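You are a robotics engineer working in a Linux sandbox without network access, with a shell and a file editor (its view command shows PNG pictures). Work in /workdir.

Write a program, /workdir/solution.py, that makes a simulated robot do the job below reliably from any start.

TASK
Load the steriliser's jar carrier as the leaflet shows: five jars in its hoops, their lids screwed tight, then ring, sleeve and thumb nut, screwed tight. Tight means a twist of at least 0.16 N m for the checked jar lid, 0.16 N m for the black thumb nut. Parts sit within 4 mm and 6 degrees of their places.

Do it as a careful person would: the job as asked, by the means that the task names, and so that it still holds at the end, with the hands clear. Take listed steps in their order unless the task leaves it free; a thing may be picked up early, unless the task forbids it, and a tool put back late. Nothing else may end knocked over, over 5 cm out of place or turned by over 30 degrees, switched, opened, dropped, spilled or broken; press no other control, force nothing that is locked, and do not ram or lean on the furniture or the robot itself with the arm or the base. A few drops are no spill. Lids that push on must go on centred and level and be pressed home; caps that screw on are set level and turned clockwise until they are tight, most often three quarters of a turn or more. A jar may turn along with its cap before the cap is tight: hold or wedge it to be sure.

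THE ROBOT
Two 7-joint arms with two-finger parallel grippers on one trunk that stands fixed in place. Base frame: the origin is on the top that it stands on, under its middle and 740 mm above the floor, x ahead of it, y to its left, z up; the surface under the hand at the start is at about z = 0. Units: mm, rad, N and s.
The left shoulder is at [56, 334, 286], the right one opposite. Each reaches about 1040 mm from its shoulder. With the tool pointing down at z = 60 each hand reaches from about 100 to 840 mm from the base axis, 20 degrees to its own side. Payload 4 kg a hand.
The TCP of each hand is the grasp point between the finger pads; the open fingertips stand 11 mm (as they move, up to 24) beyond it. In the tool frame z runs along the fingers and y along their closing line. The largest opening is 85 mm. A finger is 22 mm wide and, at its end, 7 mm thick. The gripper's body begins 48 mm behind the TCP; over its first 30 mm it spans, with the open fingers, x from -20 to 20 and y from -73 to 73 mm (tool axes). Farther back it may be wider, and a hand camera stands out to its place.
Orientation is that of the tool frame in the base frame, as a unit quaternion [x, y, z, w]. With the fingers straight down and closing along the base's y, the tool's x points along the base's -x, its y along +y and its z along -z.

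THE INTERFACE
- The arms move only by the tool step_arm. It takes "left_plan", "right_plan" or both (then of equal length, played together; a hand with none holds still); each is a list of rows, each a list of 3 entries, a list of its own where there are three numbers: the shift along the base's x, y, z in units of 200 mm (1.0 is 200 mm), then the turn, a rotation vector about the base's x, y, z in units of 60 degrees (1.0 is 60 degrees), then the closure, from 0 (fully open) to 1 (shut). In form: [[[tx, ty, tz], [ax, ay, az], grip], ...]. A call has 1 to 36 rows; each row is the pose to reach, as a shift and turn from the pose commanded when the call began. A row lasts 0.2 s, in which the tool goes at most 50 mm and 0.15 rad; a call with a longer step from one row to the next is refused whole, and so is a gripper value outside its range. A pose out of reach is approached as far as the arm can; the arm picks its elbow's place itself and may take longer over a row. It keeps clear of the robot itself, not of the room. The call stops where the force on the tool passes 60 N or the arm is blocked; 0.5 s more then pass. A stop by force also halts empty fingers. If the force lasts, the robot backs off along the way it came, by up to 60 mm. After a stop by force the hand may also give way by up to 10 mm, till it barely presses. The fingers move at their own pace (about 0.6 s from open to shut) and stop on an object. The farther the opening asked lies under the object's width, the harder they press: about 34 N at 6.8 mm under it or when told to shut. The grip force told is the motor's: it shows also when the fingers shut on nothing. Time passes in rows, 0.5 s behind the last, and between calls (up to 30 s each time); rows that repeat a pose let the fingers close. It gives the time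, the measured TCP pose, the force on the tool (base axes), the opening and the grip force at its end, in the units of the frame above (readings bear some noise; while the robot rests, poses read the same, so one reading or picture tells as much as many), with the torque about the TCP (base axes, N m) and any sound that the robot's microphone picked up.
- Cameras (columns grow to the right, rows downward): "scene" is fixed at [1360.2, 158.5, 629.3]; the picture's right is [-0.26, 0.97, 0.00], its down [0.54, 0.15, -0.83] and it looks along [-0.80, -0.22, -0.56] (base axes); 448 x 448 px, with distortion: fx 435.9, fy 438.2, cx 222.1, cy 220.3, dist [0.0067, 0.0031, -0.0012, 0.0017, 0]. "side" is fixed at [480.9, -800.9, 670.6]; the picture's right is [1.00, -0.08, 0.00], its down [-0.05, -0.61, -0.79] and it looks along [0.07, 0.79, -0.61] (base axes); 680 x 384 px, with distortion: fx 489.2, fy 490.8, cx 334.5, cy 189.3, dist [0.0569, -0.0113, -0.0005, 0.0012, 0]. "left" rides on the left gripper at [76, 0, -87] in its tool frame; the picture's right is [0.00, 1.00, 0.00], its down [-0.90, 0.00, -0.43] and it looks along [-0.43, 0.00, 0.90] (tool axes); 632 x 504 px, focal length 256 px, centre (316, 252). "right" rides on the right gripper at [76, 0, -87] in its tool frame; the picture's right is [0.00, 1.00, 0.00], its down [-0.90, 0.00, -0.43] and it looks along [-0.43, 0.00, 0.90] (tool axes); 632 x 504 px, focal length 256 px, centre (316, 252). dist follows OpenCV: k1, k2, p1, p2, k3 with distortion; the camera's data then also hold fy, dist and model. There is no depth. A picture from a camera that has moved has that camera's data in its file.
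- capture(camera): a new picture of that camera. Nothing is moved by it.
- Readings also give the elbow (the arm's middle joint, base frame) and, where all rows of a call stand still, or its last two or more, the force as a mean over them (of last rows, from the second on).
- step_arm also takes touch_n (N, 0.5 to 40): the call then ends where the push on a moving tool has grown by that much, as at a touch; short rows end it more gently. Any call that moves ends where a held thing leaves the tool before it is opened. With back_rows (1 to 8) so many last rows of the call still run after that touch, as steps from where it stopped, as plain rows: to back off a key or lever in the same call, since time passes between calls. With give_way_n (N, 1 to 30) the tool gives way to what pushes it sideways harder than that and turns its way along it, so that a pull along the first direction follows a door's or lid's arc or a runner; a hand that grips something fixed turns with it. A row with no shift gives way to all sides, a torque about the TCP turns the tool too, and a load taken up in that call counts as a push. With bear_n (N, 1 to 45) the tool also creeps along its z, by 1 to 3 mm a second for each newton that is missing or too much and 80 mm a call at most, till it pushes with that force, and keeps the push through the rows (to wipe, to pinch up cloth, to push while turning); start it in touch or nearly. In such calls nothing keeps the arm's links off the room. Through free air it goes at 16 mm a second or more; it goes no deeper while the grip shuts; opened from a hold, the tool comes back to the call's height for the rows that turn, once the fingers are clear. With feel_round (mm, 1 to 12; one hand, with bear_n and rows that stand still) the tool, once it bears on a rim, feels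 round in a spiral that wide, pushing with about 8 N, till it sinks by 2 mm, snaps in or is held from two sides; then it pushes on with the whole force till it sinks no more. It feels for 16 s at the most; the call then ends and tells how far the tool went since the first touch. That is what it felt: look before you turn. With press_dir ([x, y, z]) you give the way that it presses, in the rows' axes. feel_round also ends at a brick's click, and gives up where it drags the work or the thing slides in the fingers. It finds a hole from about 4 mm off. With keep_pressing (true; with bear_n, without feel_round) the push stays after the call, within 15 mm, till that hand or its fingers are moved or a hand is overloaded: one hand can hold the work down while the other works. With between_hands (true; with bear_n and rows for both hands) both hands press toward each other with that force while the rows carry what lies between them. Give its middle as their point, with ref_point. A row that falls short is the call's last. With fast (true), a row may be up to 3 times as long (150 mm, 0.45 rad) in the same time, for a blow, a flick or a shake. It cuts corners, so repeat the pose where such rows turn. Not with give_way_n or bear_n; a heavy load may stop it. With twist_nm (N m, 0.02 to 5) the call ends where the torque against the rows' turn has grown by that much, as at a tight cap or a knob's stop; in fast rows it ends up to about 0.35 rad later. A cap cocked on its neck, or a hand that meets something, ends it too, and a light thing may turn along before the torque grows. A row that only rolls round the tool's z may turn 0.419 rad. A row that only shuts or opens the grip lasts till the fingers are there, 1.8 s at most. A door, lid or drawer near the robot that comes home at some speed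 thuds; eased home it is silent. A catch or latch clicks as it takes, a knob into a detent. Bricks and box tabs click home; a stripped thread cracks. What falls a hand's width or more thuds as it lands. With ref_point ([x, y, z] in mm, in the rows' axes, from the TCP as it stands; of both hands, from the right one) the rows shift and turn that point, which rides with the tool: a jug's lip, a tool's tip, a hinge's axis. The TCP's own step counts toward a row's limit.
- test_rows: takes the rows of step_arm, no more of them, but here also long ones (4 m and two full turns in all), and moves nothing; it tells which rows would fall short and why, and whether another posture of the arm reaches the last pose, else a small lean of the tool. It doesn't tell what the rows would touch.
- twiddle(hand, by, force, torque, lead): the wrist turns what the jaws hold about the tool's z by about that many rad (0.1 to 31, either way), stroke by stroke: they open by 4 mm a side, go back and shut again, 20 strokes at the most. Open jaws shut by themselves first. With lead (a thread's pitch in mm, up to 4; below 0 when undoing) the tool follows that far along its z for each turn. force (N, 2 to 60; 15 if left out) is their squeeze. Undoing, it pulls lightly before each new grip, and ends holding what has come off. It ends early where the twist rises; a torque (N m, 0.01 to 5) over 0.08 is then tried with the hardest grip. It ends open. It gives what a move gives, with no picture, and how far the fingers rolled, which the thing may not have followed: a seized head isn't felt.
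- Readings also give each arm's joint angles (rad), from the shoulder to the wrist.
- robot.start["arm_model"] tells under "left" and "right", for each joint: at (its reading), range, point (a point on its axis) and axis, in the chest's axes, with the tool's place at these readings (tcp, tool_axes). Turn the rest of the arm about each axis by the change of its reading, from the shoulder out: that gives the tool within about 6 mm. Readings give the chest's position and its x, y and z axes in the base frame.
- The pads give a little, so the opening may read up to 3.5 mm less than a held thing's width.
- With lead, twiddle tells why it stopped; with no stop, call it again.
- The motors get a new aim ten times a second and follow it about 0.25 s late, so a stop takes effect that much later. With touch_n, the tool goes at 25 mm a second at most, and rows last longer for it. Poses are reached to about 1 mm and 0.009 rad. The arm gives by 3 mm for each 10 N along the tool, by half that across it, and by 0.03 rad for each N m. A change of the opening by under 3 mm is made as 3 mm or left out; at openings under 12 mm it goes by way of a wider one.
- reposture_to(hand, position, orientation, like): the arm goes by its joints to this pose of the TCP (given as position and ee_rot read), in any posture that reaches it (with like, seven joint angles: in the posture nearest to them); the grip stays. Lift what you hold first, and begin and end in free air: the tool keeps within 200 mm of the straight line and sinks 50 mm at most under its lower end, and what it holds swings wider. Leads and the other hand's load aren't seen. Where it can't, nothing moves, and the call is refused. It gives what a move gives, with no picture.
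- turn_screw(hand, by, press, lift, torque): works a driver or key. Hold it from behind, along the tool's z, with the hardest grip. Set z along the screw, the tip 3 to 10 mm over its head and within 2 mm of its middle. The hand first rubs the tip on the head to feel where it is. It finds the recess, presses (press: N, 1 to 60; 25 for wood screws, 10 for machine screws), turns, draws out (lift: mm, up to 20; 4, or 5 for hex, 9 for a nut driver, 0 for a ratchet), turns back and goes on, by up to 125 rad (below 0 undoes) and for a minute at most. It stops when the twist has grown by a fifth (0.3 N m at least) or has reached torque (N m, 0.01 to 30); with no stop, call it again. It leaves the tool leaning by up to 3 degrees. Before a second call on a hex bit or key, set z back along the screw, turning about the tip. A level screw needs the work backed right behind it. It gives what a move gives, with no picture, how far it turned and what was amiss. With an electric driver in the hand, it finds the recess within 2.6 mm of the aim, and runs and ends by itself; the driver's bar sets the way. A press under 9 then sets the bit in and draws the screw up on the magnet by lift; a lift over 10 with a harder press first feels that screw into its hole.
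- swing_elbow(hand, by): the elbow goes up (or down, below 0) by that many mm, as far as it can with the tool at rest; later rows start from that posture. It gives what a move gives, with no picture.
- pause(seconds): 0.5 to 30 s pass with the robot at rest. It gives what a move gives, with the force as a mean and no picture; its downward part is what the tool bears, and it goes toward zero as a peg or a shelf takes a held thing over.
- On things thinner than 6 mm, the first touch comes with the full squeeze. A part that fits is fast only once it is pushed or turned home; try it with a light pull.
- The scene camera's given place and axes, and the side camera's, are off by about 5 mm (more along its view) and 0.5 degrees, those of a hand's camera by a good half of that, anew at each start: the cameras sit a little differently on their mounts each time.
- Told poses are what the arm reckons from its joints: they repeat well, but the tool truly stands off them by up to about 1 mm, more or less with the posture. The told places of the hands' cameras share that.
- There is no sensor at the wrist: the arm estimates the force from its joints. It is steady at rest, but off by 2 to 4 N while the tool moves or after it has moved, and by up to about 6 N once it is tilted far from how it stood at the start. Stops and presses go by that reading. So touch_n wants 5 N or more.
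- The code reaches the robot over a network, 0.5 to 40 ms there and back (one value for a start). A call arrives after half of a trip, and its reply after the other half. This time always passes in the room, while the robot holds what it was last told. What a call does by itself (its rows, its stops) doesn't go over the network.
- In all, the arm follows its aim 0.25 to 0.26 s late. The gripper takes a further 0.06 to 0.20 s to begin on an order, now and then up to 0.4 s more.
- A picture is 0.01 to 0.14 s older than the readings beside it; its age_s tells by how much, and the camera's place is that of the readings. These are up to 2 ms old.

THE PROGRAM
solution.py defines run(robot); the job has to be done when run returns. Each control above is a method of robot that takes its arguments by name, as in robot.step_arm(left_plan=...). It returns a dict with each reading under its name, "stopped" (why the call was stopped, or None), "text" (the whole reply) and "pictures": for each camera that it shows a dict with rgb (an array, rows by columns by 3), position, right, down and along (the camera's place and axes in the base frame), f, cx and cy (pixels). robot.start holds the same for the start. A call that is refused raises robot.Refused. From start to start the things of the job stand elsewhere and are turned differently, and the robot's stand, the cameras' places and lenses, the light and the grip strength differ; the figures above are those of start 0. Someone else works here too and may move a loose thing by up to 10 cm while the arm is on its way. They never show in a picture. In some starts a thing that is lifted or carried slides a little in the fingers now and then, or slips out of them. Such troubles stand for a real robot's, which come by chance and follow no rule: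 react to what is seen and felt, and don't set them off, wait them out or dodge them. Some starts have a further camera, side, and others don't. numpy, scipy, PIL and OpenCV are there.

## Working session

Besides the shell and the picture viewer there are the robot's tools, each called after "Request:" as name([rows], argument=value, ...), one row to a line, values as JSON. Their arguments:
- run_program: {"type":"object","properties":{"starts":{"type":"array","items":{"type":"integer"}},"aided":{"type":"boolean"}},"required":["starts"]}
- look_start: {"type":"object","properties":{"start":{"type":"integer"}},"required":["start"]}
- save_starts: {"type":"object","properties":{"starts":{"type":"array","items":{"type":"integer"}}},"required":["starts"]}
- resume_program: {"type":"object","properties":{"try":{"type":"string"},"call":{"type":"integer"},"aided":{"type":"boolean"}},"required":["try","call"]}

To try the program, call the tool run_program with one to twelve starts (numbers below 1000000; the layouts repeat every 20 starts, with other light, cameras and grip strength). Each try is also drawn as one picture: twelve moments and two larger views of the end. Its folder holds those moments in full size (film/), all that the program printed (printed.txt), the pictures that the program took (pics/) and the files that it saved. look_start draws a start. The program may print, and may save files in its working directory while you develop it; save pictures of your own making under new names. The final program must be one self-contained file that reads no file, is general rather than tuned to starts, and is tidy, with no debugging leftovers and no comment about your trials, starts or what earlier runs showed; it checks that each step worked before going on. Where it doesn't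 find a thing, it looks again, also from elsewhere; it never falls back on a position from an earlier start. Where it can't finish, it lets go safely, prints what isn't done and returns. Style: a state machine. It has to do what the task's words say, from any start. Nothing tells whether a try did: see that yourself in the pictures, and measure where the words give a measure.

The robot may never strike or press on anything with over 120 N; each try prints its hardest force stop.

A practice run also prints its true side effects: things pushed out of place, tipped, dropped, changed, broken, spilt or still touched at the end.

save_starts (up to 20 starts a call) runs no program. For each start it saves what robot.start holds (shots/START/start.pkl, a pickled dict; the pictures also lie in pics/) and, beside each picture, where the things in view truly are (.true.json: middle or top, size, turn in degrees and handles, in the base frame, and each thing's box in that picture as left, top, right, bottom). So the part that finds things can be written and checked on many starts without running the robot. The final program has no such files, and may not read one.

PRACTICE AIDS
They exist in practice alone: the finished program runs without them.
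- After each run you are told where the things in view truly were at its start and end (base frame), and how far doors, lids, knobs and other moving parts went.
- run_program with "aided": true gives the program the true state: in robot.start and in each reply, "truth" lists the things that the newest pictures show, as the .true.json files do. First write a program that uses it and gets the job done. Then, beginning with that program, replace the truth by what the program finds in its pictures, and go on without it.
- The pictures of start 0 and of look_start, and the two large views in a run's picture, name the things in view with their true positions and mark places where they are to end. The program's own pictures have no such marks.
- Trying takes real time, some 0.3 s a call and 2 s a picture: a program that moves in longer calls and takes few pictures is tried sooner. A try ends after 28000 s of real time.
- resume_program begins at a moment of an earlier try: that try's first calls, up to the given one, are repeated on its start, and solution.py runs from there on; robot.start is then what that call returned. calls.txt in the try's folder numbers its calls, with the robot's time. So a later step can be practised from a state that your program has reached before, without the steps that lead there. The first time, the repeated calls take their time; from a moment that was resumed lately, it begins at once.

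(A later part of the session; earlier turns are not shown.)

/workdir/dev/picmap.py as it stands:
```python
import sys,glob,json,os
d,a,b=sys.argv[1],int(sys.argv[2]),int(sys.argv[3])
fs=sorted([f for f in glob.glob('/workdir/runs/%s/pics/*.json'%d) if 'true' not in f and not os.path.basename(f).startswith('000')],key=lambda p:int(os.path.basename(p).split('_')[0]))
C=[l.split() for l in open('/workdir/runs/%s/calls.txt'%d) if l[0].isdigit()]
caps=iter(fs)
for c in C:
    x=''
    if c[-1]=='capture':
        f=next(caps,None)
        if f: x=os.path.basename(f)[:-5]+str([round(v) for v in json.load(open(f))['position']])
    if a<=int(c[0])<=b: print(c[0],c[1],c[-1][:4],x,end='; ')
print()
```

Request:
run_program(starts=[324,325,326,327,328,329,330,331,332,333,334,335])

```text
start 324: the program ran to its end; ended at 1406 s after 713 calls; force stops 0; side effects: none; picture: runs/057_start324/film.png
truly, at the start (base frame, mm): jar carrier middle [463.0, -10.0, 92.0], turned 45.0 degrees; small rillettes jar middle [331.0, -325.0, 45.0], turned 69.0 degrees; small rillettes jar middle [413.0, -284.0, 45.0], turned -54.0 degrees; small rillettes jar middle [489.0, -201.0, 45.0], turned 34.0 degrees; small rillettes jar middle [274.0, -228.0, 45.0], turned -51.0 degrees; small rillettes jar middle [281.0, -128.0, 45.0], turned 136.0 degrees; clamping ring middle [633.0, 110.0, 23.0], turned 45.0 degrees; wooden sleeve middle [779.0, 207.0, 20.0], turned 64.0 degrees; checked jar lid middle [555.0, -159.0, 17.0], turned 45.0 degrees; checked jar lid middle [615.0, -99.0, 17.0], turned 45.0 degrees; checked jar lid middle [681.0, -65.0, 17.0], turned -122.0 degrees; checked jar lid middle [752.0, 9.0, 17.0], turned -33.0 degrees; checked jar lid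 middle [680.0, 308.0, 5.0], turned 138.0 degrees; black thumb nut middle [795.0, 96.0, 21.0], turned 130.0 degrees; jar board middle [488.0, -35.0, 13.0], turned 45.0 degrees; leaflet middle [242.0, 193.0, 133.0], turned 44.0 degrees
truly, at the end (base frame, mm): jar carrier middle [463.0, -10.0, 92.0], turned 45.0 degrees; small rillettes jar middle [475.0, -76.0, 53.0], turned -47.0 degrees; small rillettes jar middle [493.0, 49.0, 53.0], turned -170.0 degrees; small rillettes jar middle [417.0, 35.0, 53.0], turned -7.0 degrees; small rillettes jar middle [530.0, -20.0, 53.0], turned -135.0 degrees; small rillettes jar middle [405.0, -41.0, 53.0], turned -29.0 degrees; clamping ring middle [464.0, -10.0, 99.0], turned 45.0 degrees; wooden sleeve middle [463.0, -11.0, 130.0], turned 36.0 degrees; checked jar lid middle [405.0, -41.0, 83.0], turned 24.0 degrees; checked jar lid middle [475.0, -76.0, 83.0], turned 13.0 degrees; checked jar lid middle [417.0, 35.0, 83.0], turned 2.0 degrees; checked jar lid middle [530.0, -20.0, 83.0], turned 87.0 degrees; checked jar lid middle [493.0, 49.0, 83.0], turned -116.0 degrees; black thumb nut middle [463.0, -10.0, 160.0], turned 129.0 degrees; cheese mill middle [178.0, 723.0, 245.0], turned -135.0 degrees; cheese dish middle [116.0, 661.0, 140.0], turned -135.0 degrees
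insert: the lid has shifted in the fingers
The carrier is loaded. Twists in N m: lid 0.50, lid 0.66, lid 0.50, lid 0.28, lid 0.50, nut 0.25

start 325: the program ran to its end; ended at 1370 s after 709 calls; force stops 0; side effects: none; picture: runs/057_start325/film.png
truly, at the start (base frame, mm): jar carrier middle [431.0, -47.0, 92.0], turned 46.0 degrees; small rillettes jar middle [314.0, -392.0, 45.0], turned 50.0 degrees; small rillettes jar middle [398.0, -316.0, 45.0], turned 46.0 degrees; small rillettes jar middle [356.0, -232.0, 45.0], turned 24.0 degrees; small rillettes jar middle [252.0, -162.0, 45.0], turned -73.0 degrees; small rillettes jar middle [246.0, -332.0, 45.0], turned 107.0 degrees; clamping ring middle [600.0, 75.0, 23.0], turned 46.0 degrees; wooden sleeve middle [677.0, 217.0, 20.0], turned 78.0 degrees; checked jar lid middle [554.0, -203.0, 17.0], turned 125.0 degrees; checked jar lid middle [584.0, -134.0, 17.0], turned 46.0 degrees; checked jar lid middle [643.0, -74.0, 17.0], turned 46.0 degrees; checked jar lid middle [703.0, -13.0, 17.0], turned 46.0 degrees; checked jar lid middle [763.0, 48.0, 17.0], turned 46.0 degrees; black thumb nut middle [820.0, 110.0, 9.0], turned 12.0 degrees; leaflet middle [247.0, 192.0, 133.0], turned 52.0 degrees; jar board middle [456.0, -72.0, 13.0], turned 46.0 degrees
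truly, at the end (base frame, mm): jar carrier middle [431.0, -47.0, 92.0], turned 45.0 degrees; small rillettes jar middle [372.0, -76.0, 53.0], turned -64.0 degrees; small rillettes jar middle [461.0, 14.0, 53.0], turned 38.0 degrees; small rillettes jar middle [383.0, 1.0, 53.0], turned -13.0 degrees; small rillettes jar middle [498.0, -55.0, 53.0], turned -82.0 degrees; small rillettes jar middle [443.0, -111.0, 53.0], turned -8.0 degrees; clamping ring middle [432.0, -46.0, 99.0], turned 46.0 degrees; wooden sleeve middle [431.0, -47.0, 130.0], turned 83.0 degrees; checked jar lid middle [443.0, -111.0, 83.0], turned 110.0 degrees; checked jar lid middle [372.0, -76.0, 83.0], turned 62.0 degrees; checked jar lid middle [383.0, 1.0, 83.0], turned 92.0 degrees; checked jar lid middle [498.0, -55.0, 83.0], turned -30.0 degrees; checked jar lid middle [461.0, 14.0, 83.0], turned 93.0 degrees; black thumb nut middle [431.0, -47.0, 160.0], turned 15.0 degrees; cheese mill presser middle [159.0, 689.0, 352.0], slid to -0.0 (shut 0.0, open 38.0); cheese mill lid middle [144.0, 705.0, 383.0], turned to -0.0 degrees (shut 0.0, open 100.0)
truly, parts that move: cheese mill presser slides from 0 (shut) to 38 (open) mm: -0 at the start, -0 to -0 on the way, -0 at the end; cheese mill lid turns from 0 (shut) to 100 (open) degrees: -0 at the start, -0 to -0 on the way, -0 at the end
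insert: the lid does not go down in its place
The carrier is loaded. Twists in N m: lid 0.50, lid 0.50, lid 0.50, lid 0.50, lid 0.50, nut 0.25

start 326: the program ran to its end; ended at 1240 s after 646 calls; force stops 0; side effects: none; picture: runs/057_start326/film.png
truly, at the start (base frame, mm): jar carrier middle [485.0, -130.0, 92.0], turned 90.0 degrees; small rillettes jar middle [676.0, -428.0, 45.0], turned -108.0 degrees; small rillettes jar middle [650.0, -345.0, 45.0], turned 90.0 degrees; small rillettes jar middle [650.0, -260.0, 45.0], turned 90.0 degrees; small rillettes jar middle [571.0, -453.0, 45.0], turned 121.0 degrees; small rillettes jar middle [565.0, -305.0, 45.0], turned 90.0 degrees; clamping ring middle [505.0, 102.0, 23.0], turned 92.0 degrees; wooden sleeve middle [669.0, 261.0, 20.0], turned -5.0 degrees; checked jar lid middle [669.0, -187.0, 17.0], turned 9.0 degrees; checked jar lid middle [480.0, -310.0, 17.0], turned 21.0 degrees; checked jar lid middle [655.0, 0.0, 17.0], turned 90.0 degrees; checked jar lid middle [655.0, 85.0, 17.0], turned 90.0 degrees; checked jar lid middle [562.0, 231.0, 13.0], turned -179.0 degrees; black thumb nut middle [492.0, 247.0, 9.0], turned -13.0 degrees; jar board middle [520.0, -130.0, 13.0], turned 90.0 degrees; leaflet middle [185.0, -43.0, 133.0], turned 94.0 degrees
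truly, at the end (base frame, mm): jar carrier middle [486.0, -130.0, 92.0], turned 90.0 degrees; small rillettes jar middle [540.0, -170.0, 53.0], turned 178.0 degrees; small rillettes jar middle [466.0, -193.0, 53.0], turned -34.0 degrees; small rillettes jar middle [466.0, -67.0, 53.0], turned 6.0 degrees; small rillettes jar middle [539.0, -90.0, 53.0], turned 90.0 degrees; small rillettes jar middle [421.0, -129.0, 53.0], turned 25.0 degrees; clamping ring middle [486.0, -130.0, 99.0], turned 90.0 degrees; wooden sleeve middle [486.0, -129.0, 130.0], turned -5.0 degrees; checked jar lid middle [466.0, -193.0, 83.0], turned 61.0 degrees; checked jar lid middle [421.0, -129.0, 83.0], turned 144.0 degrees; checked jar lid middle [466.0, -67.0, 83.0], turned -179.0 degrees; checked jar lid middle [539.0, -90.0, 83.0], turned 158.0 degrees; checked jar lid middle [540.0, -170.0, 83.0], turned -108.0 degrees; black thumb nut middle [486.0, -130.0, 160.0], turned -12.0 degrees
The carrier is loaded. Twists in N m: lid 0.63, lid 0.50, lid 0.50, lid 0.50, lid 0.28, nut 0.25

start 327: the program ran to its end; ended at 1225 s after 639 calls; force stops 0; side effects: none; picture: runs/057_start327/film.png
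truly, at the start (base frame, mm): jar carrier middle [463.0, -10.0, 92.0], turned 45.0 degrees; small rillettes jar middle [343.0, -364.0, 45.0], turned 73.0 degrees; small rillettes jar middle [267.0, -211.0, 45.0], turned 147.0 degrees; small rillettes jar middle [505.0, -215.0, 45.0], turned -145.0 degrees; small rillettes jar middle [312.0, -135.0, 45.0], turned -13.0 degrees; small rillettes jar middle [412.0, -249.0, 45.0], turned -69.0 degrees; clamping ring middle [633.0, 110.0, 23.0], turned 45.0 degrees; wooden sleeve middle [761.0, 223.0, 20.0], turned -63.0 degrees; checked jar lid middle [555.0, -159.0, 17.0], turned 45.0 degrees; checked jar lid middle [615.0, -99.0, 17.0], turned 45.0 degrees; checked jar lid middle [675.0, -39.0, 17.0], turned 45.0 degrees; checked jar lid middle [528.0, 168.0, 17.0], turned -132.0 degrees; checked jar lid middle [668.0, 248.0, 17.0], turned -156.0 degrees; black thumb nut middle [813.0, 169.0, 9.0], turned 6.0 degrees; leaflet middle [266.0, 196.0, 133.0], turned 44.0 degrees; jar board middle [488.0, -35.0, 13.0], turned 45.0 degrees
truly, at the end (base frame, mm): jar carrier middle [463.0, -10.0, 92.0], turned 45.0 degrees; small rillettes jar middle [529.0, -19.0, 53.0], turned 62.0 degrees; small rillettes jar middle [474.0, -75.0, 53.0], turned 78.0 degrees; small rillettes jar middle [492.0, 49.0, 53.0], turned 71.0 degrees; small rillettes jar middle [416.0, 36.0, 53.0], turned -114.0 degrees; small rillettes jar middle [405.0, -40.0, 53.0], turned -108.0 degrees; clamping ring middle [464.0, -10.0, 99.0], turned 44.0 degrees; wooden sleeve middle [463.0, -10.0, 130.0], turned -84.0 degrees; checked jar lid middle [405.0, -40.0, 83.0], turned 136.0 degrees; checked jar lid middle [474.0, -75.0, 83.0], turned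 106.0 degrees; checked jar lid middle [416.0, 36.0, 83.0], turned 163.0 degrees; checked jar lid middle [492.0, 49.0, 83.0], turned -102.0 degrees; checked jar lid middle [529.0, -19.0, 83.0], turned 174.0 degrees; black thumb nut middle [463.0, -10.0, 160.0], turned 6.0 degrees; cheese mill presser middle [194.0, 725.0, 352.0], slid to -0.0 (shut 0.0, open 38.0); cheese mill lid middle [179.0, 740.0, 383.0], turned to -0.0 degrees (shut 0.0, open 100.0)
truly, parts that move: cheese mill presser slides from 0 (shut) to 38 (open) mm: -0 at the start, -0 to -0 on the way, -0 at the end; cheese mill lid turns from 0 (shut) to 100 (open) degrees: -0 at the start, -0 to -0 on the way, -0 at the end
The carrier is loaded. Twists in N m: lid 0.50, lid 0.50, lid 0.50, lid 0.50, lid 0.50, nut 0.25

start 328: the program ran to its end; ended at 1454 s after 769 calls; force stops 0; side effects: none; picture: runs/057_start328/film.png
truly, at the start (base frame, mm): jar carrier middle [463.0, -10.0, 92.0], turned 45.0 degrees; small rillettes jar middle [245.0, -208.0, 45.0], turned 86.0 degrees; small rillettes jar middle [287.0, -395.0, 27.0], turned -49.0 degrees; small rillettes jar middle [526.0, -233.0, 45.0], turned -131.0 degrees; small rillettes jar middle [270.0, -303.0, 45.0], turned -120.0 degrees; small rillettes jar middle [397.0, -229.0, 45.0], turned -108.0 degrees; clamping ring middle [633.0, 110.0, 23.0], turned 45.0 degrees; wooden sleeve middle [764.0, 256.0, 20.0], turned 96.0 degrees; checked jar lid middle [319.0, -112.0, 17.0], turned -50.0 degrees; checked jar lid middle [615.0, -99.0, 17.0], turned 45.0 degrees; checked jar lid middle [698.0, -50.0, 17.0], turned 36.0 degrees; checked jar lid middle [792.0, 58.0, 17.0], turned -144.0 degrees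; checked jar lid middle [821.0, 143.0, 13.0], turned 65.0 degrees; black thumb nut middle [686.0, 245.0, 21.0], turned -14.0 degrees; leaflet middle [323.0, 213.0, 133.0], turned 45.0 degrees; jar board middle [488.0, -35.0, 13.0], turned 45.0 degrees
truly, at the end (base frame, mm): jar carrier middle [463.0, -10.0, 92.0], turned 45.0 degrees; small rillettes jar middle [404.0, -39.0, 53.0], turned 33.0 degrees; small rillettes jar middle [473.0, -76.0, 53.0], turned 23.0 degrees; small rillettes jar middle [493.0, 50.0, 53.0], turned 97.0 degrees; small rillettes jar middle [530.0, -20.0, 53.0], turned 89.0 degrees; small rillettes jar middle [417.0, 38.0, 53.0], turned 153.0 degrees; clamping ring middle [464.0, -9.0, 99.0], turned 46.0 degrees; wooden sleeve middle [463.0, -9.0, 130.0], turned 97.0 degrees; checked jar lid middle [473.0, -76.0, 83.0], turned 145.0 degrees; checked jar lid middle [404.0, -39.0, 83.0], turned 31.0 degrees; checked jar lid middle [417.0, 38.0, 83.0], turned 168.0 degrees; checked jar lid middle [530.0, -20.0, 83.0], turned -29.0 degrees; checked jar lid middle [493.0, 50.0, 83.0], turned -13.0 degrees; black thumb nut middle [463.0, -10.0, 160.0], turned -43.0 degrees; cheese mill presser middle [194.0, 725.0, 352.0], slid to -0.0 (shut 0.0, open 38.0); cheese mill lid middle [179.0, 740.0, 383.0], turned to -0.0 degrees (shut 0.0, open 100.0)
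truly, parts that move: cheese mill presser slides from 0 (shut) to 38 (open) mm: -0 at the start, -0 to -0 on the way, -0 at the end; cheese mill lid turns from 0 (shut) to 100 (open) degrees: -0 at the start, -0 to -0 on the way, -0 at the end
fetch: the lid is no longer where it was
The carrier is loaded. Twists in N m: lid 0.50, lid 0.29, lid 0.50, lid 0.35, nut 0.25, lid 0.50

start 329: the program ran to its end; ended at 1595 s after 801 calls; force stops 0; side effects: none; picture: runs/057_start329/film.png
truly, at the start (base frame, mm): jar carrier middle [506.0, -103.0, 92.0], turned 135.0 degrees; small rillettes jar middle [602.0, -262.0, 45.0], turned 121.0 degrees; small rillettes jar middle [735.0, -173.0, 45.0], turned 48.0 degrees; small rillettes jar middle [796.0, -119.0, 45.0], turned 42.0 degrees; small rillettes jar middle [770.0, -285.0, 45.0], turned -99.0 degrees; small rillettes jar middle [837.0, -195.0, 45.0], turned 89.0 degrees; clamping ring middle [305.0, 64.0, 23.0], turned -131.0 degrees; wooden sleeve middle [250.0, 166.0, 20.0], turned -157.0 degrees; checked jar lid middle [654.0, -11.0, 17.0], turned 135.0 degrees; checked jar lid middle [617.0, 64.0, 17.0], turned 126.0 degrees; checked jar lid middle [567.0, 136.0, 15.0], turned 163.0 degrees; checked jar lid middle [474.0, 170.0, 17.0], turned 135.0 degrees; checked jar lid middle [414.0, 230.0, 17.0], turned 135.0 degrees; black thumb nut middle [354.0, 289.0, 9.0], turned 57.0 degrees; leaflet middle [281.0, -245.0, 133.0], turned 135.0 degrees; jar board middle [530.0, -78.0, 13.0], turned 135.0 degrees
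truly, at the end (base frame, mm): jar carrier middle [480.0, -42.0, 92.0], turned 135.0 degrees; small rillettes jar middle [435.0, -89.0, 53.0], turned 9.0 degrees; small rillettes jar middle [512.0, -100.0, 53.0], turned 26.0 degrees; small rillettes jar middle [421.0, -11.0, 53.0], turned -70.0 degrees; small rillettes jar middle [544.0, -30.0, 53.0], turned 172.0 degrees; small rillettes jar middle [490.0, 25.0, 53.0], turned -37.0 degrees; clamping ring middle [480.0, -43.0, 99.0], turned -151.0 degrees; wooden sleeve middle [480.0, -42.0, 130.0], turned -157.0 degrees; checked jar lid middle [435.0, -89.0, 83.0], turned 167.0 degrees; checked jar lid middle [421.0, -11.0, 83.0], turned -143.0 degrees; checked jar lid middle [512.0, -100.0, 83.0], turned -41.0 degrees; checked jar lid middle [490.0, 25.0, 83.0], turned -116.0 degrees; checked jar lid middle [544.0, -30.0, 83.0], turned 136.0 degrees; black thumb nut middle [480.0, -42.0, 160.0], turned 60.0 degrees; leaflet middle [281.0, -245.0, 133.0], turned 135.0 degrees; spinner lid middle [-62.0, -641.0, 243.0], turned to -0.0 degrees (shut 0.0, open 95.0)
truly, parts that move: spinner lid turns from 0 (shut) to 95 (open) degrees: -0 at the start, -0 to -0 on the way, -0 at the end
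survey: the carrier is no longer where it was
insert: the lid does not go down in its place
fetch: the sleeve is no longer where it was
The carrier is loaded. Twists in N m: lid 0.50, lid 0.50, lid 0.50, lid 0.50, lid 0.50, nut 0.25

start 330: the program ran to its end; ended at 1427 s after 749 calls; force stops 0; side effects: none; picture: runs/057_start330/film.png
truly, at the start (base frame, mm): jar carrier middle [463.0, -10.0, 92.0], turned 45.0 degrees; small rillettes jar middle [394.0, -362.0, 45.0], turned 107.0 degrees; small rillettes jar middle [359.0, -269.0, 45.0], turned 112.0 degrees; small rillettes jar middle [214.0, -329.0, 27.0], turned -44.0 degrees; small rillettes jar middle [294.0, -138.0, 45.0], turned -79.0 degrees; small rillettes jar middle [514.0, -225.0, 45.0], turned 141.0 degrees; clamping ring middle [611.0, 148.0, 23.0], turned -48.0 degrees; wooden sleeve middle [753.0, 236.0, 9.0], turned -46.0 degrees; checked jar lid middle [555.0, -159.0, 17.0], turned 45.0 degrees; checked jar lid middle [615.0, -99.0, 17.0], turned 45.0 degrees; checked jar lid middle [712.0, -62.0, 15.0], turned -47.0 degrees; checked jar lid middle [762.0, 28.0, 17.0], turned 178.0 degrees; checked jar lid middle [839.0, 246.0, 5.0], turned 90.0 degrees; black thumb nut middle [675.0, 261.0, 21.0], turned 63.0 degrees; leaflet middle [286.0, 215.0, 133.0], turned 46.0 degrees; jar board middle [488.0, -35.0, 13.0], turned 45.0 degrees
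truly, at the end (base frame, mm): jar carrier middle [463.0, -10.0, 92.0], turned 45.0 degrees; small rillettes jar middle [530.0, -20.0, 53.0], turned -36.0 degrees; small rillettes jar middle [405.0, -41.0, 53.0], turned 60.0 degrees; small rillettes jar middle [475.0, -76.0, 53.0], turned -52.0 degrees; small rillettes jar middle [417.0, 37.0, 53.0], turned 167.0 degrees; small rillettes jar middle [494.0, 50.0, 53.0], turned -6.0 degrees; clamping ring middle [464.0, -10.0, 99.0], turned -27.0 degrees; wooden sleeve middle [464.0, -10.0, 130.0], turned 53.0 degrees; checked jar lid middle [475.0, -76.0, 83.0], turned 165.0 degrees; checked jar lid middle [405.0, -41.0, 83.0], turned 92.0 degrees; checked jar lid middle [530.0, -20.0, 83.0], turned 91.0 degrees; checked jar lid middle [417.0, 37.0, 83.0], turned -47.0 degrees; checked jar lid middle [494.0, 50.0, 83.0], turned 134.0 degrees; black thumb nut middle [463.0, -10.0, 160.0], turned 64.0 degrees; cheese mill presser middle [194.0, 725.0, 352.0], slid to -0.0 (shut 0.0, open 38.0); cheese mill lid middle [179.0, 740.0, 383.0], turned to -0.0 degrees (shut 0.0, open 100.0)
truly, parts that move: cheese mill crank turns from 0 (shut) to 360 (open) degrees: -0 at the start, -0 to -0 on the way, -0 at the end; cheese mill presser slides from 0 (shut) to 38 (open) mm: -0 at the start, -0 to -0 on the way, -0 at the end; cheese mill lid turns from 0 (shut) to 100 (open) degrees: -0 at the start, -0 to -0 on the way, -0 at the end
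fetch: the right fingers did not close on the lid
The carrier is loaded. Twists in N m: lid 0.50, lid 0.50, lid 0.24, lid 0.50, lid 0.50, nut 0.25

start 331: the program ran to its end; ended at 1440 s after 749 calls; force stops 0; side effects: none; picture: runs/057_start331/film.png
truly, at the start (base frame, mm): jar carrier middle [463.0, -10.0, 92.0], turned 45.0 degrees; small rillettes jar middle [318.0, -216.0, 45.0], turned 142.0 degrees; small rillettes jar middle [250.0, -264.0, 45.0], turned 92.0 degrees; small rillettes jar middle [488.0, -219.0, 45.0], turned 45.0 degrees; small rillettes jar middle [291.0, -131.0, 45.0], turned 130.0 degrees; small rillettes jar middle [410.0, -294.0, 45.0], turned 120.0 degrees; clamping ring middle [633.0, 110.0, 23.0], turned 45.0 degrees; wooden sleeve middle [745.0, 246.0, 20.0], turned 137.0 degrees; checked jar lid middle [555.0, -159.0, 17.0], turned 45.0 degrees; checked jar lid middle [615.0, -99.0, 17.0], turned 45.0 degrees; checked jar lid middle [736.0, -42.0, 14.0], turned 147.0 degrees; checked jar lid middle [780.0, 32.0, 17.0], turned 135.0 degrees; checked jar lid middle [716.0, 315.0, 5.0], turned 135.0 degrees; black thumb nut middle [817.0, 140.0, 11.0], turned 85.0 degrees; jar board middle [488.0, -35.0, 13.0], turned 45.0 degrees; leaflet middle [252.0, 195.0, 133.0], turned 43.0 degrees
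truly, at the end (base frame, mm): jar carrier middle [464.0, -10.0, 92.0], turned 45.0 degrees; small rillettes jar middle [494.0, 48.0, 53.0], turned 16.0 degrees; small rillettes jar middle [530.0, -21.0, 53.0], turned -21.0 degrees; small rillettes jar middle [406.0, -41.0, 53.0], turned -37.0 degrees; small rillettes jar middle [417.0, 37.0, 53.0], turned -33.0 degrees; small rillettes jar middle [475.0, -75.0, 53.0], turned -27.0 degrees; clamping ring middle [465.0, -10.0, 99.0], turned 44.0 degrees; wooden sleeve middle [464.0, -10.0, 130.0], turned 112.0 degrees; checked jar lid middle [406.0, -41.0, 83.0], turned 31.0 degrees; checked jar lid middle [475.0, -75.0, 83.0], turned 108.0 degrees; checked jar lid middle [417.0, 37.0, 83.0], turned -155.0 degrees; checked jar lid middle [530.0, -21.0, 83.0], turned -89.0 degrees; checked jar lid middle [494.0, 48.0, 83.0], turned -177.0 degrees; black thumb nut middle [464.0, -10.0, 160.0], turned 54.0 degrees; cheese mill presser middle [194.0, 725.0, 352.0], slid to -0.0 (shut 0.0, open 38.0); cheese mill lid middle [179.0, 740.0, 383.0], turned to -0.0 degrees (shut 0.0, open 100.0)
truly, parts that move: cheese mill presser slides from 0 (shut) to 38 (open) mm: -0 at the start, -0 to -0 on the way, -0 at the end; cheese mill lid turns from 0 (shut) to 100 (open) degrees: -0 at the start, -0 to -0 on the way, -0 at the end
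carry: the right hand did not get where it was sent (stopped in row 8 (right hand): the held thing left the tool; the commanded pose is now the measured one)
carry: the left hand did not get where it was sent (stopped in row 7 (left hand): the held thing left the tool; the commanded pose is now the measured one)
The carrier is loaded. Twists in N m: lid 0.50, lid 0.50, lid 0.50, lid 0.50, lid 0.50, nut 0.25

start 332: the program ran to its end; ended at 1296 s after 690 calls; force stops 0; side effects: none; picture: runs/057_start332/film.png
truly, at the start (base frame, mm): jar carrier middle [485.0, -130.0, 92.0], turned 90.0 degrees; small rillettes jar middle [580.0, -457.0, 45.0], turned 60.0 degrees; small rillettes jar middle [650.0, -345.0, 45.0], turned 90.0 degrees; small rillettes jar middle [678.0, -254.0, 45.0], turned 85.0 degrees; small rillettes jar middle [478.0, -415.0, 45.0], turned -53.0 degrees; small rillettes jar middle [528.0, -314.0, 45.0], turned 91.0 degrees; clamping ring middle [450.0, 139.0, 23.0], turned 84.0 degrees; wooden sleeve middle [609.0, 236.0, 20.0], turned 75.0 degrees; checked jar lid middle [672.0, -170.0, 17.0], turned -66.0 degrees; checked jar lid middle [697.0, -75.0, 15.0], turned 7.0 degrees; checked jar lid middle [655.0, 0.0, 17.0], turned 90.0 degrees; checked jar lid middle [622.0, 94.0, 17.0], turned 77.0 degrees; checked jar lid middle [612.0, 301.0, 5.0], turned -134.0 degrees; black thumb nut middle [682.0, 197.0, 21.0], turned -17.0 degrees; jar board middle [520.0, -130.0, 13.0], turned 90.0 degrees; leaflet middle [208.0, -2.0, 133.0], turned 96.0 degrees
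truly, at the end (base frame, mm): jar carrier middle [486.0, -130.0, 92.0], turned 90.0 degrees; small rillettes jar middle [540.0, -169.0, 53.0], turned -5.0 degrees; small rillettes jar middle [466.0, -193.0, 53.0], turned 80.0 degrees; small rillettes jar middle [466.0, -67.0, 53.0], turned -56.0 degrees; small rillettes jar middle [539.0, -91.0, 53.0], turned 133.0 degrees; small rillettes jar middle [420.0, -128.0, 53.0], turned 24.0 degrees; clamping ring middle [486.0, -130.0, 99.0], turned 91.0 degrees; wooden sleeve middle [485.0, -130.0, 130.0], turned 75.0 degrees; checked jar lid middle [420.0, -128.0, 83.0], turned 55.0 degrees; checked jar lid middle [466.0, -193.0, 83.0], turned -38.0 degrees; checked jar lid middle [466.0, -67.0, 83.0], turned -162.0 degrees; checked jar lid middle [539.0, -91.0, 83.0], turned 138.0 degrees; checked jar lid middle [540.0, -169.0, 83.0], turned -105.0 degrees; black thumb nut middle [486.0, -130.0, 160.0], turned -29.0 degrees
insert: the lid does not go down in its place
The carrier is loaded. Twists in N m: lid 0.50, lid 0.50, lid 0.50, lid 0.50, lid 0.41, nut 0.25

start 333: the program ran to its end; ended at 1253 s after 655 calls; force stops 0; side effects: none; picture: runs/057_start333/film.png
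truly, at the start (base frame, mm): jar carrier middle [485.0, -30.0, 92.0], turned 90.0 degrees; small rillettes jar middle [614.0, -341.0, 45.0], turned 112.0 degrees; small rillettes jar middle [649.0, -230.0, 45.0], turned -90.0 degrees; small rillettes jar middle [566.0, -198.0, 45.0], turned -126.0 degrees; small rillettes jar middle [513.0, -299.0, 45.0], turned -41.0 degrees; small rillettes jar middle [468.0, -202.0, 45.0], turned -148.0 degrees; clamping ring middle [520.0, 176.0, 23.0], turned 90.0 degrees; wooden sleeve middle [548.0, 306.0, 32.0], turned -169.0 degrees; checked jar lid middle [698.0, -143.0, 15.0], turned 155.0 degrees; checked jar lid middle [679.0, 23.0, 17.0], turned -133.0 degrees; checked jar lid middle [655.0, 100.0, 17.0], turned 90.0 degrees; checked jar lid middle [655.0, 185.0, 17.0], turned 90.0 degrees; checked jar lid middle [678.0, 265.0, 17.0], turned 87.0 degrees; black thumb nut middle [450.0, 298.0, 21.0], turned -174.0 degrees; jar board middle [520.0, -30.0, 13.0], turned 90.0 degrees; leaflet middle [190.0, 10.0, 133.0], turned 93.0 degrees
truly, at the end (base frame, mm): jar carrier middle [486.0, -30.0, 92.0], turned 90.0 degrees; small rillettes jar middle [541.0, -69.0, 53.0], turned -32.0 degrees; small rillettes jar middle [466.0, -94.0, 53.0], turned -127.0 degrees; small rillettes jar middle [467.0, 33.0, 53.0], turned 124.0 degrees; small rillettes jar middle [541.0, 9.0, 53.0], turned 161.0 degrees; small rillettes jar middle [421.0, -28.0, 53.0], turned 148.0 degrees; clamping ring middle [486.0, -29.0, 99.0], turned 89.0 degrees; wooden sleeve middle [486.0, -30.0, 130.0], turned -171.0 degrees; checked jar lid middle [421.0, -28.0, 83.0], turned -77.0 degrees; checked jar lid middle [541.0, 9.0, 83.0],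 turned -87.0 degrees; checked jar lid middle [467.0, 33.0, 83.0], turned 123.0 degrees; checked jar lid middle [466.0, -94.0, 83.0], turned -1.0 degrees; checked jar lid middle [541.0, -69.0, 83.0], turned 178.0 degrees; black thumb nut middle [486.0, -30.0, 160.0], turned 173.0 degrees
The carrier is loaded. Twists in N m: lid 0.50, lid 0.32, lid 0.50, lid 0.50, lid 0.50, nut 0.25

start 334: the program ran to its end; ended at 1374 s after 718 calls; force stops 0; side effects: none; picture: runs/057_start334/film.png
truly, at the start (base frame, mm): jar carrier middle [463.0, -10.0, 92.0], turned 45.0 degrees; small rillettes jar middle [290.0, -154.0, 45.0], turned -124.0 degrees; small rillettes jar middle [316.0, -313.0, 45.0], turned 142.0 degrees; small rillettes jar middle [354.0, -384.0, 45.0], turned -47.0 degrees; small rillettes jar middle [267.0, -258.0, 45.0], turned -125.0 degrees; small rillettes jar middle [356.0, -107.0, 45.0], turned 45.0 degrees; clamping ring middle [633.0, 110.0, 23.0], turned 45.0 degrees; wooden sleeve middle [771.0, 194.0, 20.0], turned 40.0 degrees; checked jar lid middle [555.0, -159.0, 17.0], turned 45.0 degrees; checked jar lid middle [615.0, -99.0, 17.0], turned 45.0 degrees; checked jar lid middle [692.0, -65.0, 17.0], turned 126.0 degrees; checked jar lid middle [735.0, 22.0, 17.0], turned 45.0 degrees; checked jar lid middle [695.0, 321.0, 5.0], turned -134.0 degrees; black thumb nut middle [842.0, 188.0, 9.0], turned -166.0 degrees; leaflet middle [259.0, 225.0, 133.0], turned 53.0 degrees; jar board middle [488.0, -35.0, 13.0], turned 45.0 degrees
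truly, at the end (base frame, mm): jar carrier middle [463.0, -10.0, 92.0], turned 45.0 degrees; small rillettes jar middle [529.0, -19.0, 53.0], turned 93.0 degrees; small rillettes jar middle [494.0, 49.0, 53.0], turned 103.0 degrees; small rillettes jar middle [404.0, -38.0, 53.0], turned -146.0 degrees; small rillettes jar middle [475.0, -75.0, 53.0], turned 91.0 degrees; small rillettes jar middle [416.0, 38.0, 53.0], turned -52.0 degrees; clamping ring middle [465.0, -9.0, 99.0], turned 44.0 degrees; wooden sleeve middle [464.0, -10.0, 130.0], turned 37.0 degrees; checked jar lid middle [404.0, -38.0, 83.0], turned 60.0 degrees; checked jar lid middle [475.0, -75.0, 83.0], turned 16.0 degrees; checked jar lid middle [416.0, 38.0, 83.0], turned -128.0 degrees; checked jar lid middle [529.0, -19.0, 83.0], turned 151.0 degrees; checked jar lid middle [494.0, 49.0, 83.0], turned -14.0 degrees; black thumb nut middle [463.0, -10.0, 160.0], turned -148.0 degrees; cheese mill middle [178.0, 723.0, 245.0], turned -135.0 degrees; cheese dish middle [116.0, 661.0, 140.0], turned -135.0 degrees
truly, parts that move: nutcracker lever turns from 0 (shut) to 77 (open) degrees: 0 at the start, 0 to 0 on the way, 0 at the end
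fetch: the jar is no longer where it was
The carrier is loaded. Twists in N m: lid 0.50, lid 0.45, lid 0.50, lid 0.50, lid 0.50, nut 0.25

start 335: the program ran to its end; ended at 1230 s after 684 calls; force stops 0; side effects: none; picture: runs/057_start335/film.png
truly, at the start (base frame, mm): jar carrier middle [487.0, -123.0, 92.0], turned 90.0 degrees; small rillettes jar middle [590.0, -361.0, 45.0], turned 91.0 degrees; small rillettes jar middle [677.0, -294.0, 45.0], turned -117.0 degrees; small rillettes jar middle [552.0, -287.0, 45.0], turned -173.0 degrees; small rillettes jar middle [461.0, -337.0, 45.0], turned -103.0 degrees; small rillettes jar middle [489.0, -424.0, 45.0], turned 16.0 degrees; clamping ring middle [521.0, 83.0, 23.0], turned 90.0 degrees; wooden sleeve middle [693.0, 254.0, 20.0], turned -131.0 degrees; checked jar lid middle [695.0, -149.0, 17.0], turned 78.0 degrees; checked jar lid middle [695.0, -44.0, 16.0], turned 135.0 degrees; checked jar lid middle [396.0, 91.0, 17.0], turned 18.0 degrees; checked jar lid middle [660.0, 77.0, 17.0], turned 94.0 degrees; checked jar lid middle [461.0, 281.0, 5.0], turned -173.0 degrees; black thumb nut middle [614.0, 202.0, 21.0], turned -167.0 degrees; jar board middle [522.0, -123.0, 13.0], turned 90.0 degrees; leaflet middle [221.0, -43.0, 133.0], turned 89.0 degrees
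truly, at the end (base frame, mm): jar carrier middle [488.0, -123.0, 92.0], turned 90.0 degrees; small rillettes jar middle [542.0, -84.0, 53.0], turned 108.0 degrees; small rillettes jar middle [469.0, -185.0, 53.0], turned -153.0 degrees; small rillettes jar middle [421.0, -124.0, 53.0], turned -176.0 degrees; small rillettes jar middle [468.0, -61.0, 53.0], turned 112.0 degrees; small rillettes jar middle [542.0, -161.0, 53.0], turned -73.0 degrees; clamping ring middle [502.0, -3.0, 66.0], turned 97.0 degrees; wooden sleeve middle [693.0, 254.0, 20.0], turned -131.0 degrees; checked jar lid middle [469.0, -185.0, 83.0], turned 125.0 degrees; checked jar lid middle [542.0, -161.0, 83.0], turned -56.0 degrees; checked jar lid middle [468.0, -61.0, 83.0], turned 18.0 degrees; checked jar lid middle [421.0, -124.0, 83.0], turned -106.0 degrees; checked jar lid middle [542.0, -84.0, 83.0], turned -87.0 degrees; black thumb nut middle [614.0, 202.0, 21.0], turned -167.0 degrees
fetch: the jar is no longer where it was
carry: the left hand did not get where it was sent (stopped in row 11 (left hand): the held thing left the tool; the commanded pose is now the measured one)
Not done: 1 ring not fitted, 1 sleeve not fitted, 1 nut not fitted
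```

```bash
cd /workdir; python3 dev/picmap.py 057_start335 590 690; cat dev/sheet.py
```

```text
590 1016.9 step ; 591 1019.1 step ; 592 1020.9 step ; 593 1021.6 step ; 594 1023.0 step ; 595 1024.1 step ; 596 1025.5 step ; 597 1030.4 step ; 598 1031.5 step ; 599 1033.1 step ; 600 1034.9 step ; 601 1036.0 step ; 602 1037.1 step ; 603 1037.8 step ; 604 1039.4 step ; 605 1040.6 step ; 606 1041.7 step ; 607 1043.0 step ; 608 1044.2 step ; 609 1045.1 step ; 610 1048.5 repo ; 611 1061.5 repo ; 612 1064.3 repo ; 613 1067.0 repo ; 614 1067.0 capt 662_left[478, -58, 301]; 615 1068.1 step ; 616 1068.1 capt 664_left[551, -100, 301]; 617 1070.0 step ; 618 1072.5 repo ; 619 1073.6 repo ; 620 1073.6 capt 668_left[606, 105, 246]; 621 1074.7 step ; 622 1074.7 capt 670_left[575, 137, 192]; 623 1075.6 step ; 624 1077.2 step ; 625 1079.0 step ; 626 1079.0 capt 674_left[575, 136, 136]; 627 1081.8 step ; 628 1082.9 step ; 629 1084.9 repo ; 630 1084.9 capt 679_left[489, 6, 326]; 631 1086.0 step ; 632 1086.1 capt 681_left[562, -35, 326]; 633 1093.1 repo ; 634 1093.1 capt 683_left[502, 197, 395]; 635 1100.7 repo ; 636 1100.7 capt 685_left[537, 394, 388]; 637 1102.7 repo ; 638 1102.7 capt 687_left[611, 204, 406]; 639 1105.9 repo ; 640 1112.4 repo ; 641 1112.4 capt 690_right[513, -274, 397]; 642 1120.0 repo ; 643 1120.1 capt 692_right[575, -300, 393]; 644 1121.9 repo ; 645 1121.9 capt 694_right[507, -127, 408]; 646 1126.8 repo ; 647 1126.8 capt 696_right[522, -181, 302]; 648 1127.8 step ; 649 1127.8 capt 698_right[438, -166, 303]; 650 1142.2 repo ; 651 1142.3 capt 701_right[572, -265, 396]; 652 1151.2 repo ; 653 1151.2 capt 703_right[560, -292, 393]; 654 1155.2 repo ; 655 1155.2 capt 705_right[508, -192, 408]; 656 1158.7 repo ; 657 1164.8 repo ; 658 1164.9 capt 708_left[477, 256, 395]; 659 1171.2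 repo ; 660 1171.2 capt 710_left[599, 374, 388]; 661 1173.2 repo ; 662 1173.2 capt 712_left[565, 155, 407]; 663 1177.7 repo ; 664 1177.8 capt 714_left[478, -56, 301]; 665 1179.0 step ; 666 1179.0 capt 716_left[551, -98, 302]; 667 1190.0 repo ; 668 1190.0 capt 718_left[543, 303, 395]; 669 1197.8 repo ; 670 1197.8 capt 720_left[529, 324, 388]; 671 1201.1 repo ; 672 1201.1 capt 722_left[639, 147, 406]; 673 1204.4 repo ; 674 1209.2 repo ; 675 1209.3 capt 726_right[554, -323, 397]; 676 1214.8 repo ; 677 1214.8 capt 728_right[506, -320, 394]; 678 1216.5 repo ; 679 1216.6 capt 730_right[466, -200, 408]; 680 1221.0 repo ; 681 1221.0 capt 732_right[428, -146, 303]; 682 1221.9 step ; 683 1222.0 capt 734_right[501, -189, 302]; 684 1229.9 repo ; 
import sys
from PIL import Image,ImageDraw
d=sys.argv[1]; names=sys.argv[2:]; ims=[]
for n in names:
    n,_,c=n.partition(':')
    im=Image.open('/workdir/runs/%s/pics/%s_%s.png'%(d,n[:-1].zfill(3),'left' if n[-1]=='l' else 'right')).convert('RGB')
    if c: x,y,w=map(int,c.split(',')); im=im.crop((x-w//2,y-int(w*.4),x+w//2,y+int(w*.4)))
    im=im.resize((500,400),Image.LANCZOS); ImageDraw.Draw(im).text((4,4),n,fill=(255,255,0)); ims.append(im)
k=min(3,len(ims)); S=Image.new('RGB',(500*k,400*((len(ims)+k-1)//k)))
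for i,im in enumerate(ims): S.paste(im,(i%k*500,i//k*400))
S.save('/workdir/v/t.png')
```

View /workdir/runs/057_start335/film.png

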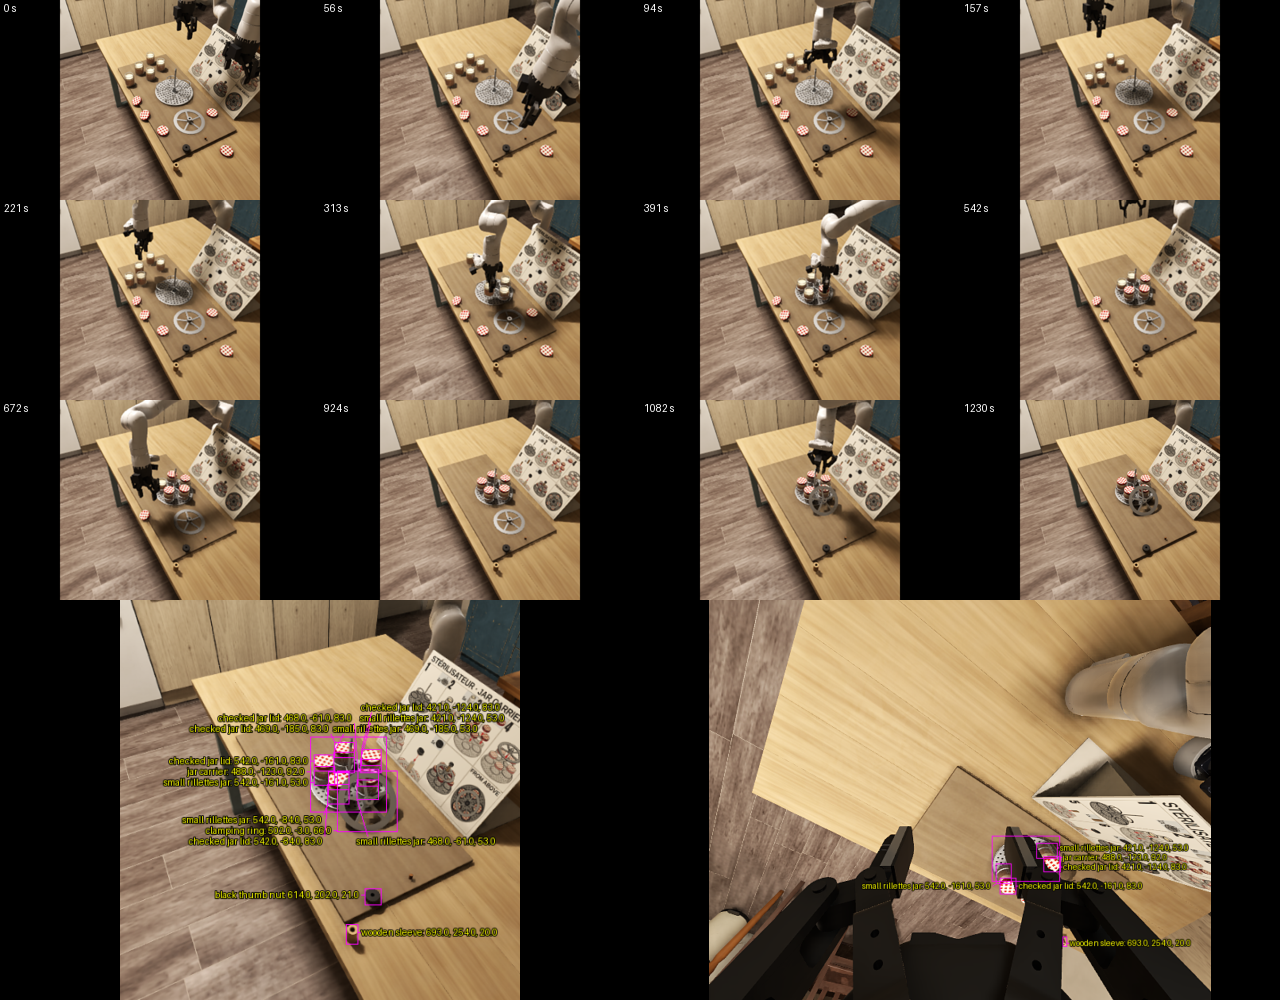

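```bash
cd /workdir && python3 dev/sheet.py 057_start335 679l:316,230,420 681l:316,230,420 683l 687l 696r 714l:316,252,500; sed -n '/^def on_its_collar/,/^def footprints/p' src/d_find.py
```

```text
def on_its_collar(world, nut, sights):
    """The best fit near a leaning nut's pose in which its collar touches the ground, and how well it fits."""
    floor = world.floor(nut.foot + COLLAR_RADIUS * unit(at_height(nut.axis, 0)))

    def poses(tries):
        axes = Rotation.from_rotvec(tries[:, 2:] @ across(nut.axis)).apply(nut.axis)
        z = floor + COLLAR_RADIUS * np.hypot(*axes[:, :2].T) + nut.height / 2 * axes[:, 2]
        return np.column_stack([tries[:, :2], z]), axes

    best, value = climb(lambda tries: agreement("nut", sights, *poses(tries)), (*nut.centre[:2], 0, 0),
                        (2, 2, 0.1, 0.1), 10, 80)
    return Thing("nut", *(column[0] for column in poses(best[None]))), value


def sights_of(thing, views, others):
    """The nearest views that show the thing, each with what of it is not hidden."""
    views = sorted((view for view in views if view.shows(thing.centre)),
                   key=lambda view: norm(view.camera()[0] - thing.centre))
    return [(view, in_sight(view, thing, others)) for view in views[:5]]


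def plain_in(view, thing, others):
    """Whether one picture by itself shows the thing."""
    return fit(thing, [(view, in_sight(view, thing, others))], freedom(AXES * 0.5), FINE, 4, 40)[1] > 0.45


def settle(world, thing, views, others):
    """Fits a loose part to the views, and tells how well it fits; it leans only where that shows clearly."""
    sights = sights_of(thing, views, others)
    if not sights:
        return thing, 0.0
    give = 0.07 if thing.kind in ("lid", "nut") or thing.leaning else 0.02
    if thing.lying:
        ways = freedom(AXES * vec(3, 3, 1), [UP * 0.12, across(thing.axis)[0] * give])
    else:
        ways = freedom(AXES * vec(2.5, 2.5, 1.5), np.array(across(thing.axis)) * give)
    thing, _ = fit(thing, sights, ways, COARSE, 7, 80)
    thing, value = refit(thing, sights, freedom(AXES * 1.3, np.array(across(thing.axis)) * 1.3 * give))
    if thing.kind == "nut":
        thing, value = on_its_collar(world, thing, sights)
    resting, resting_value = at_rest(world, thing, sights)
    size = max(thing.radius, thing.height / 2)
    on_edge = -size - 3 < world.within_board(thing.centre) < 5
    propped = any(gap(thing.centre, centre) < size + radius + 2 for centre, radius in footprints(world, others))
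    share = 0.96 if on_edge and thing.leaning and thing.kind != "lid" else 0.76 if on_edge or propped else 0.6
    if resting_value > share * value:
        thing, value = resting, resting_value
    if thing.kind == "ring":
        thing.spin = spokes_turn(thing, sights)
    return thing, value


def footprints(world, things):
```

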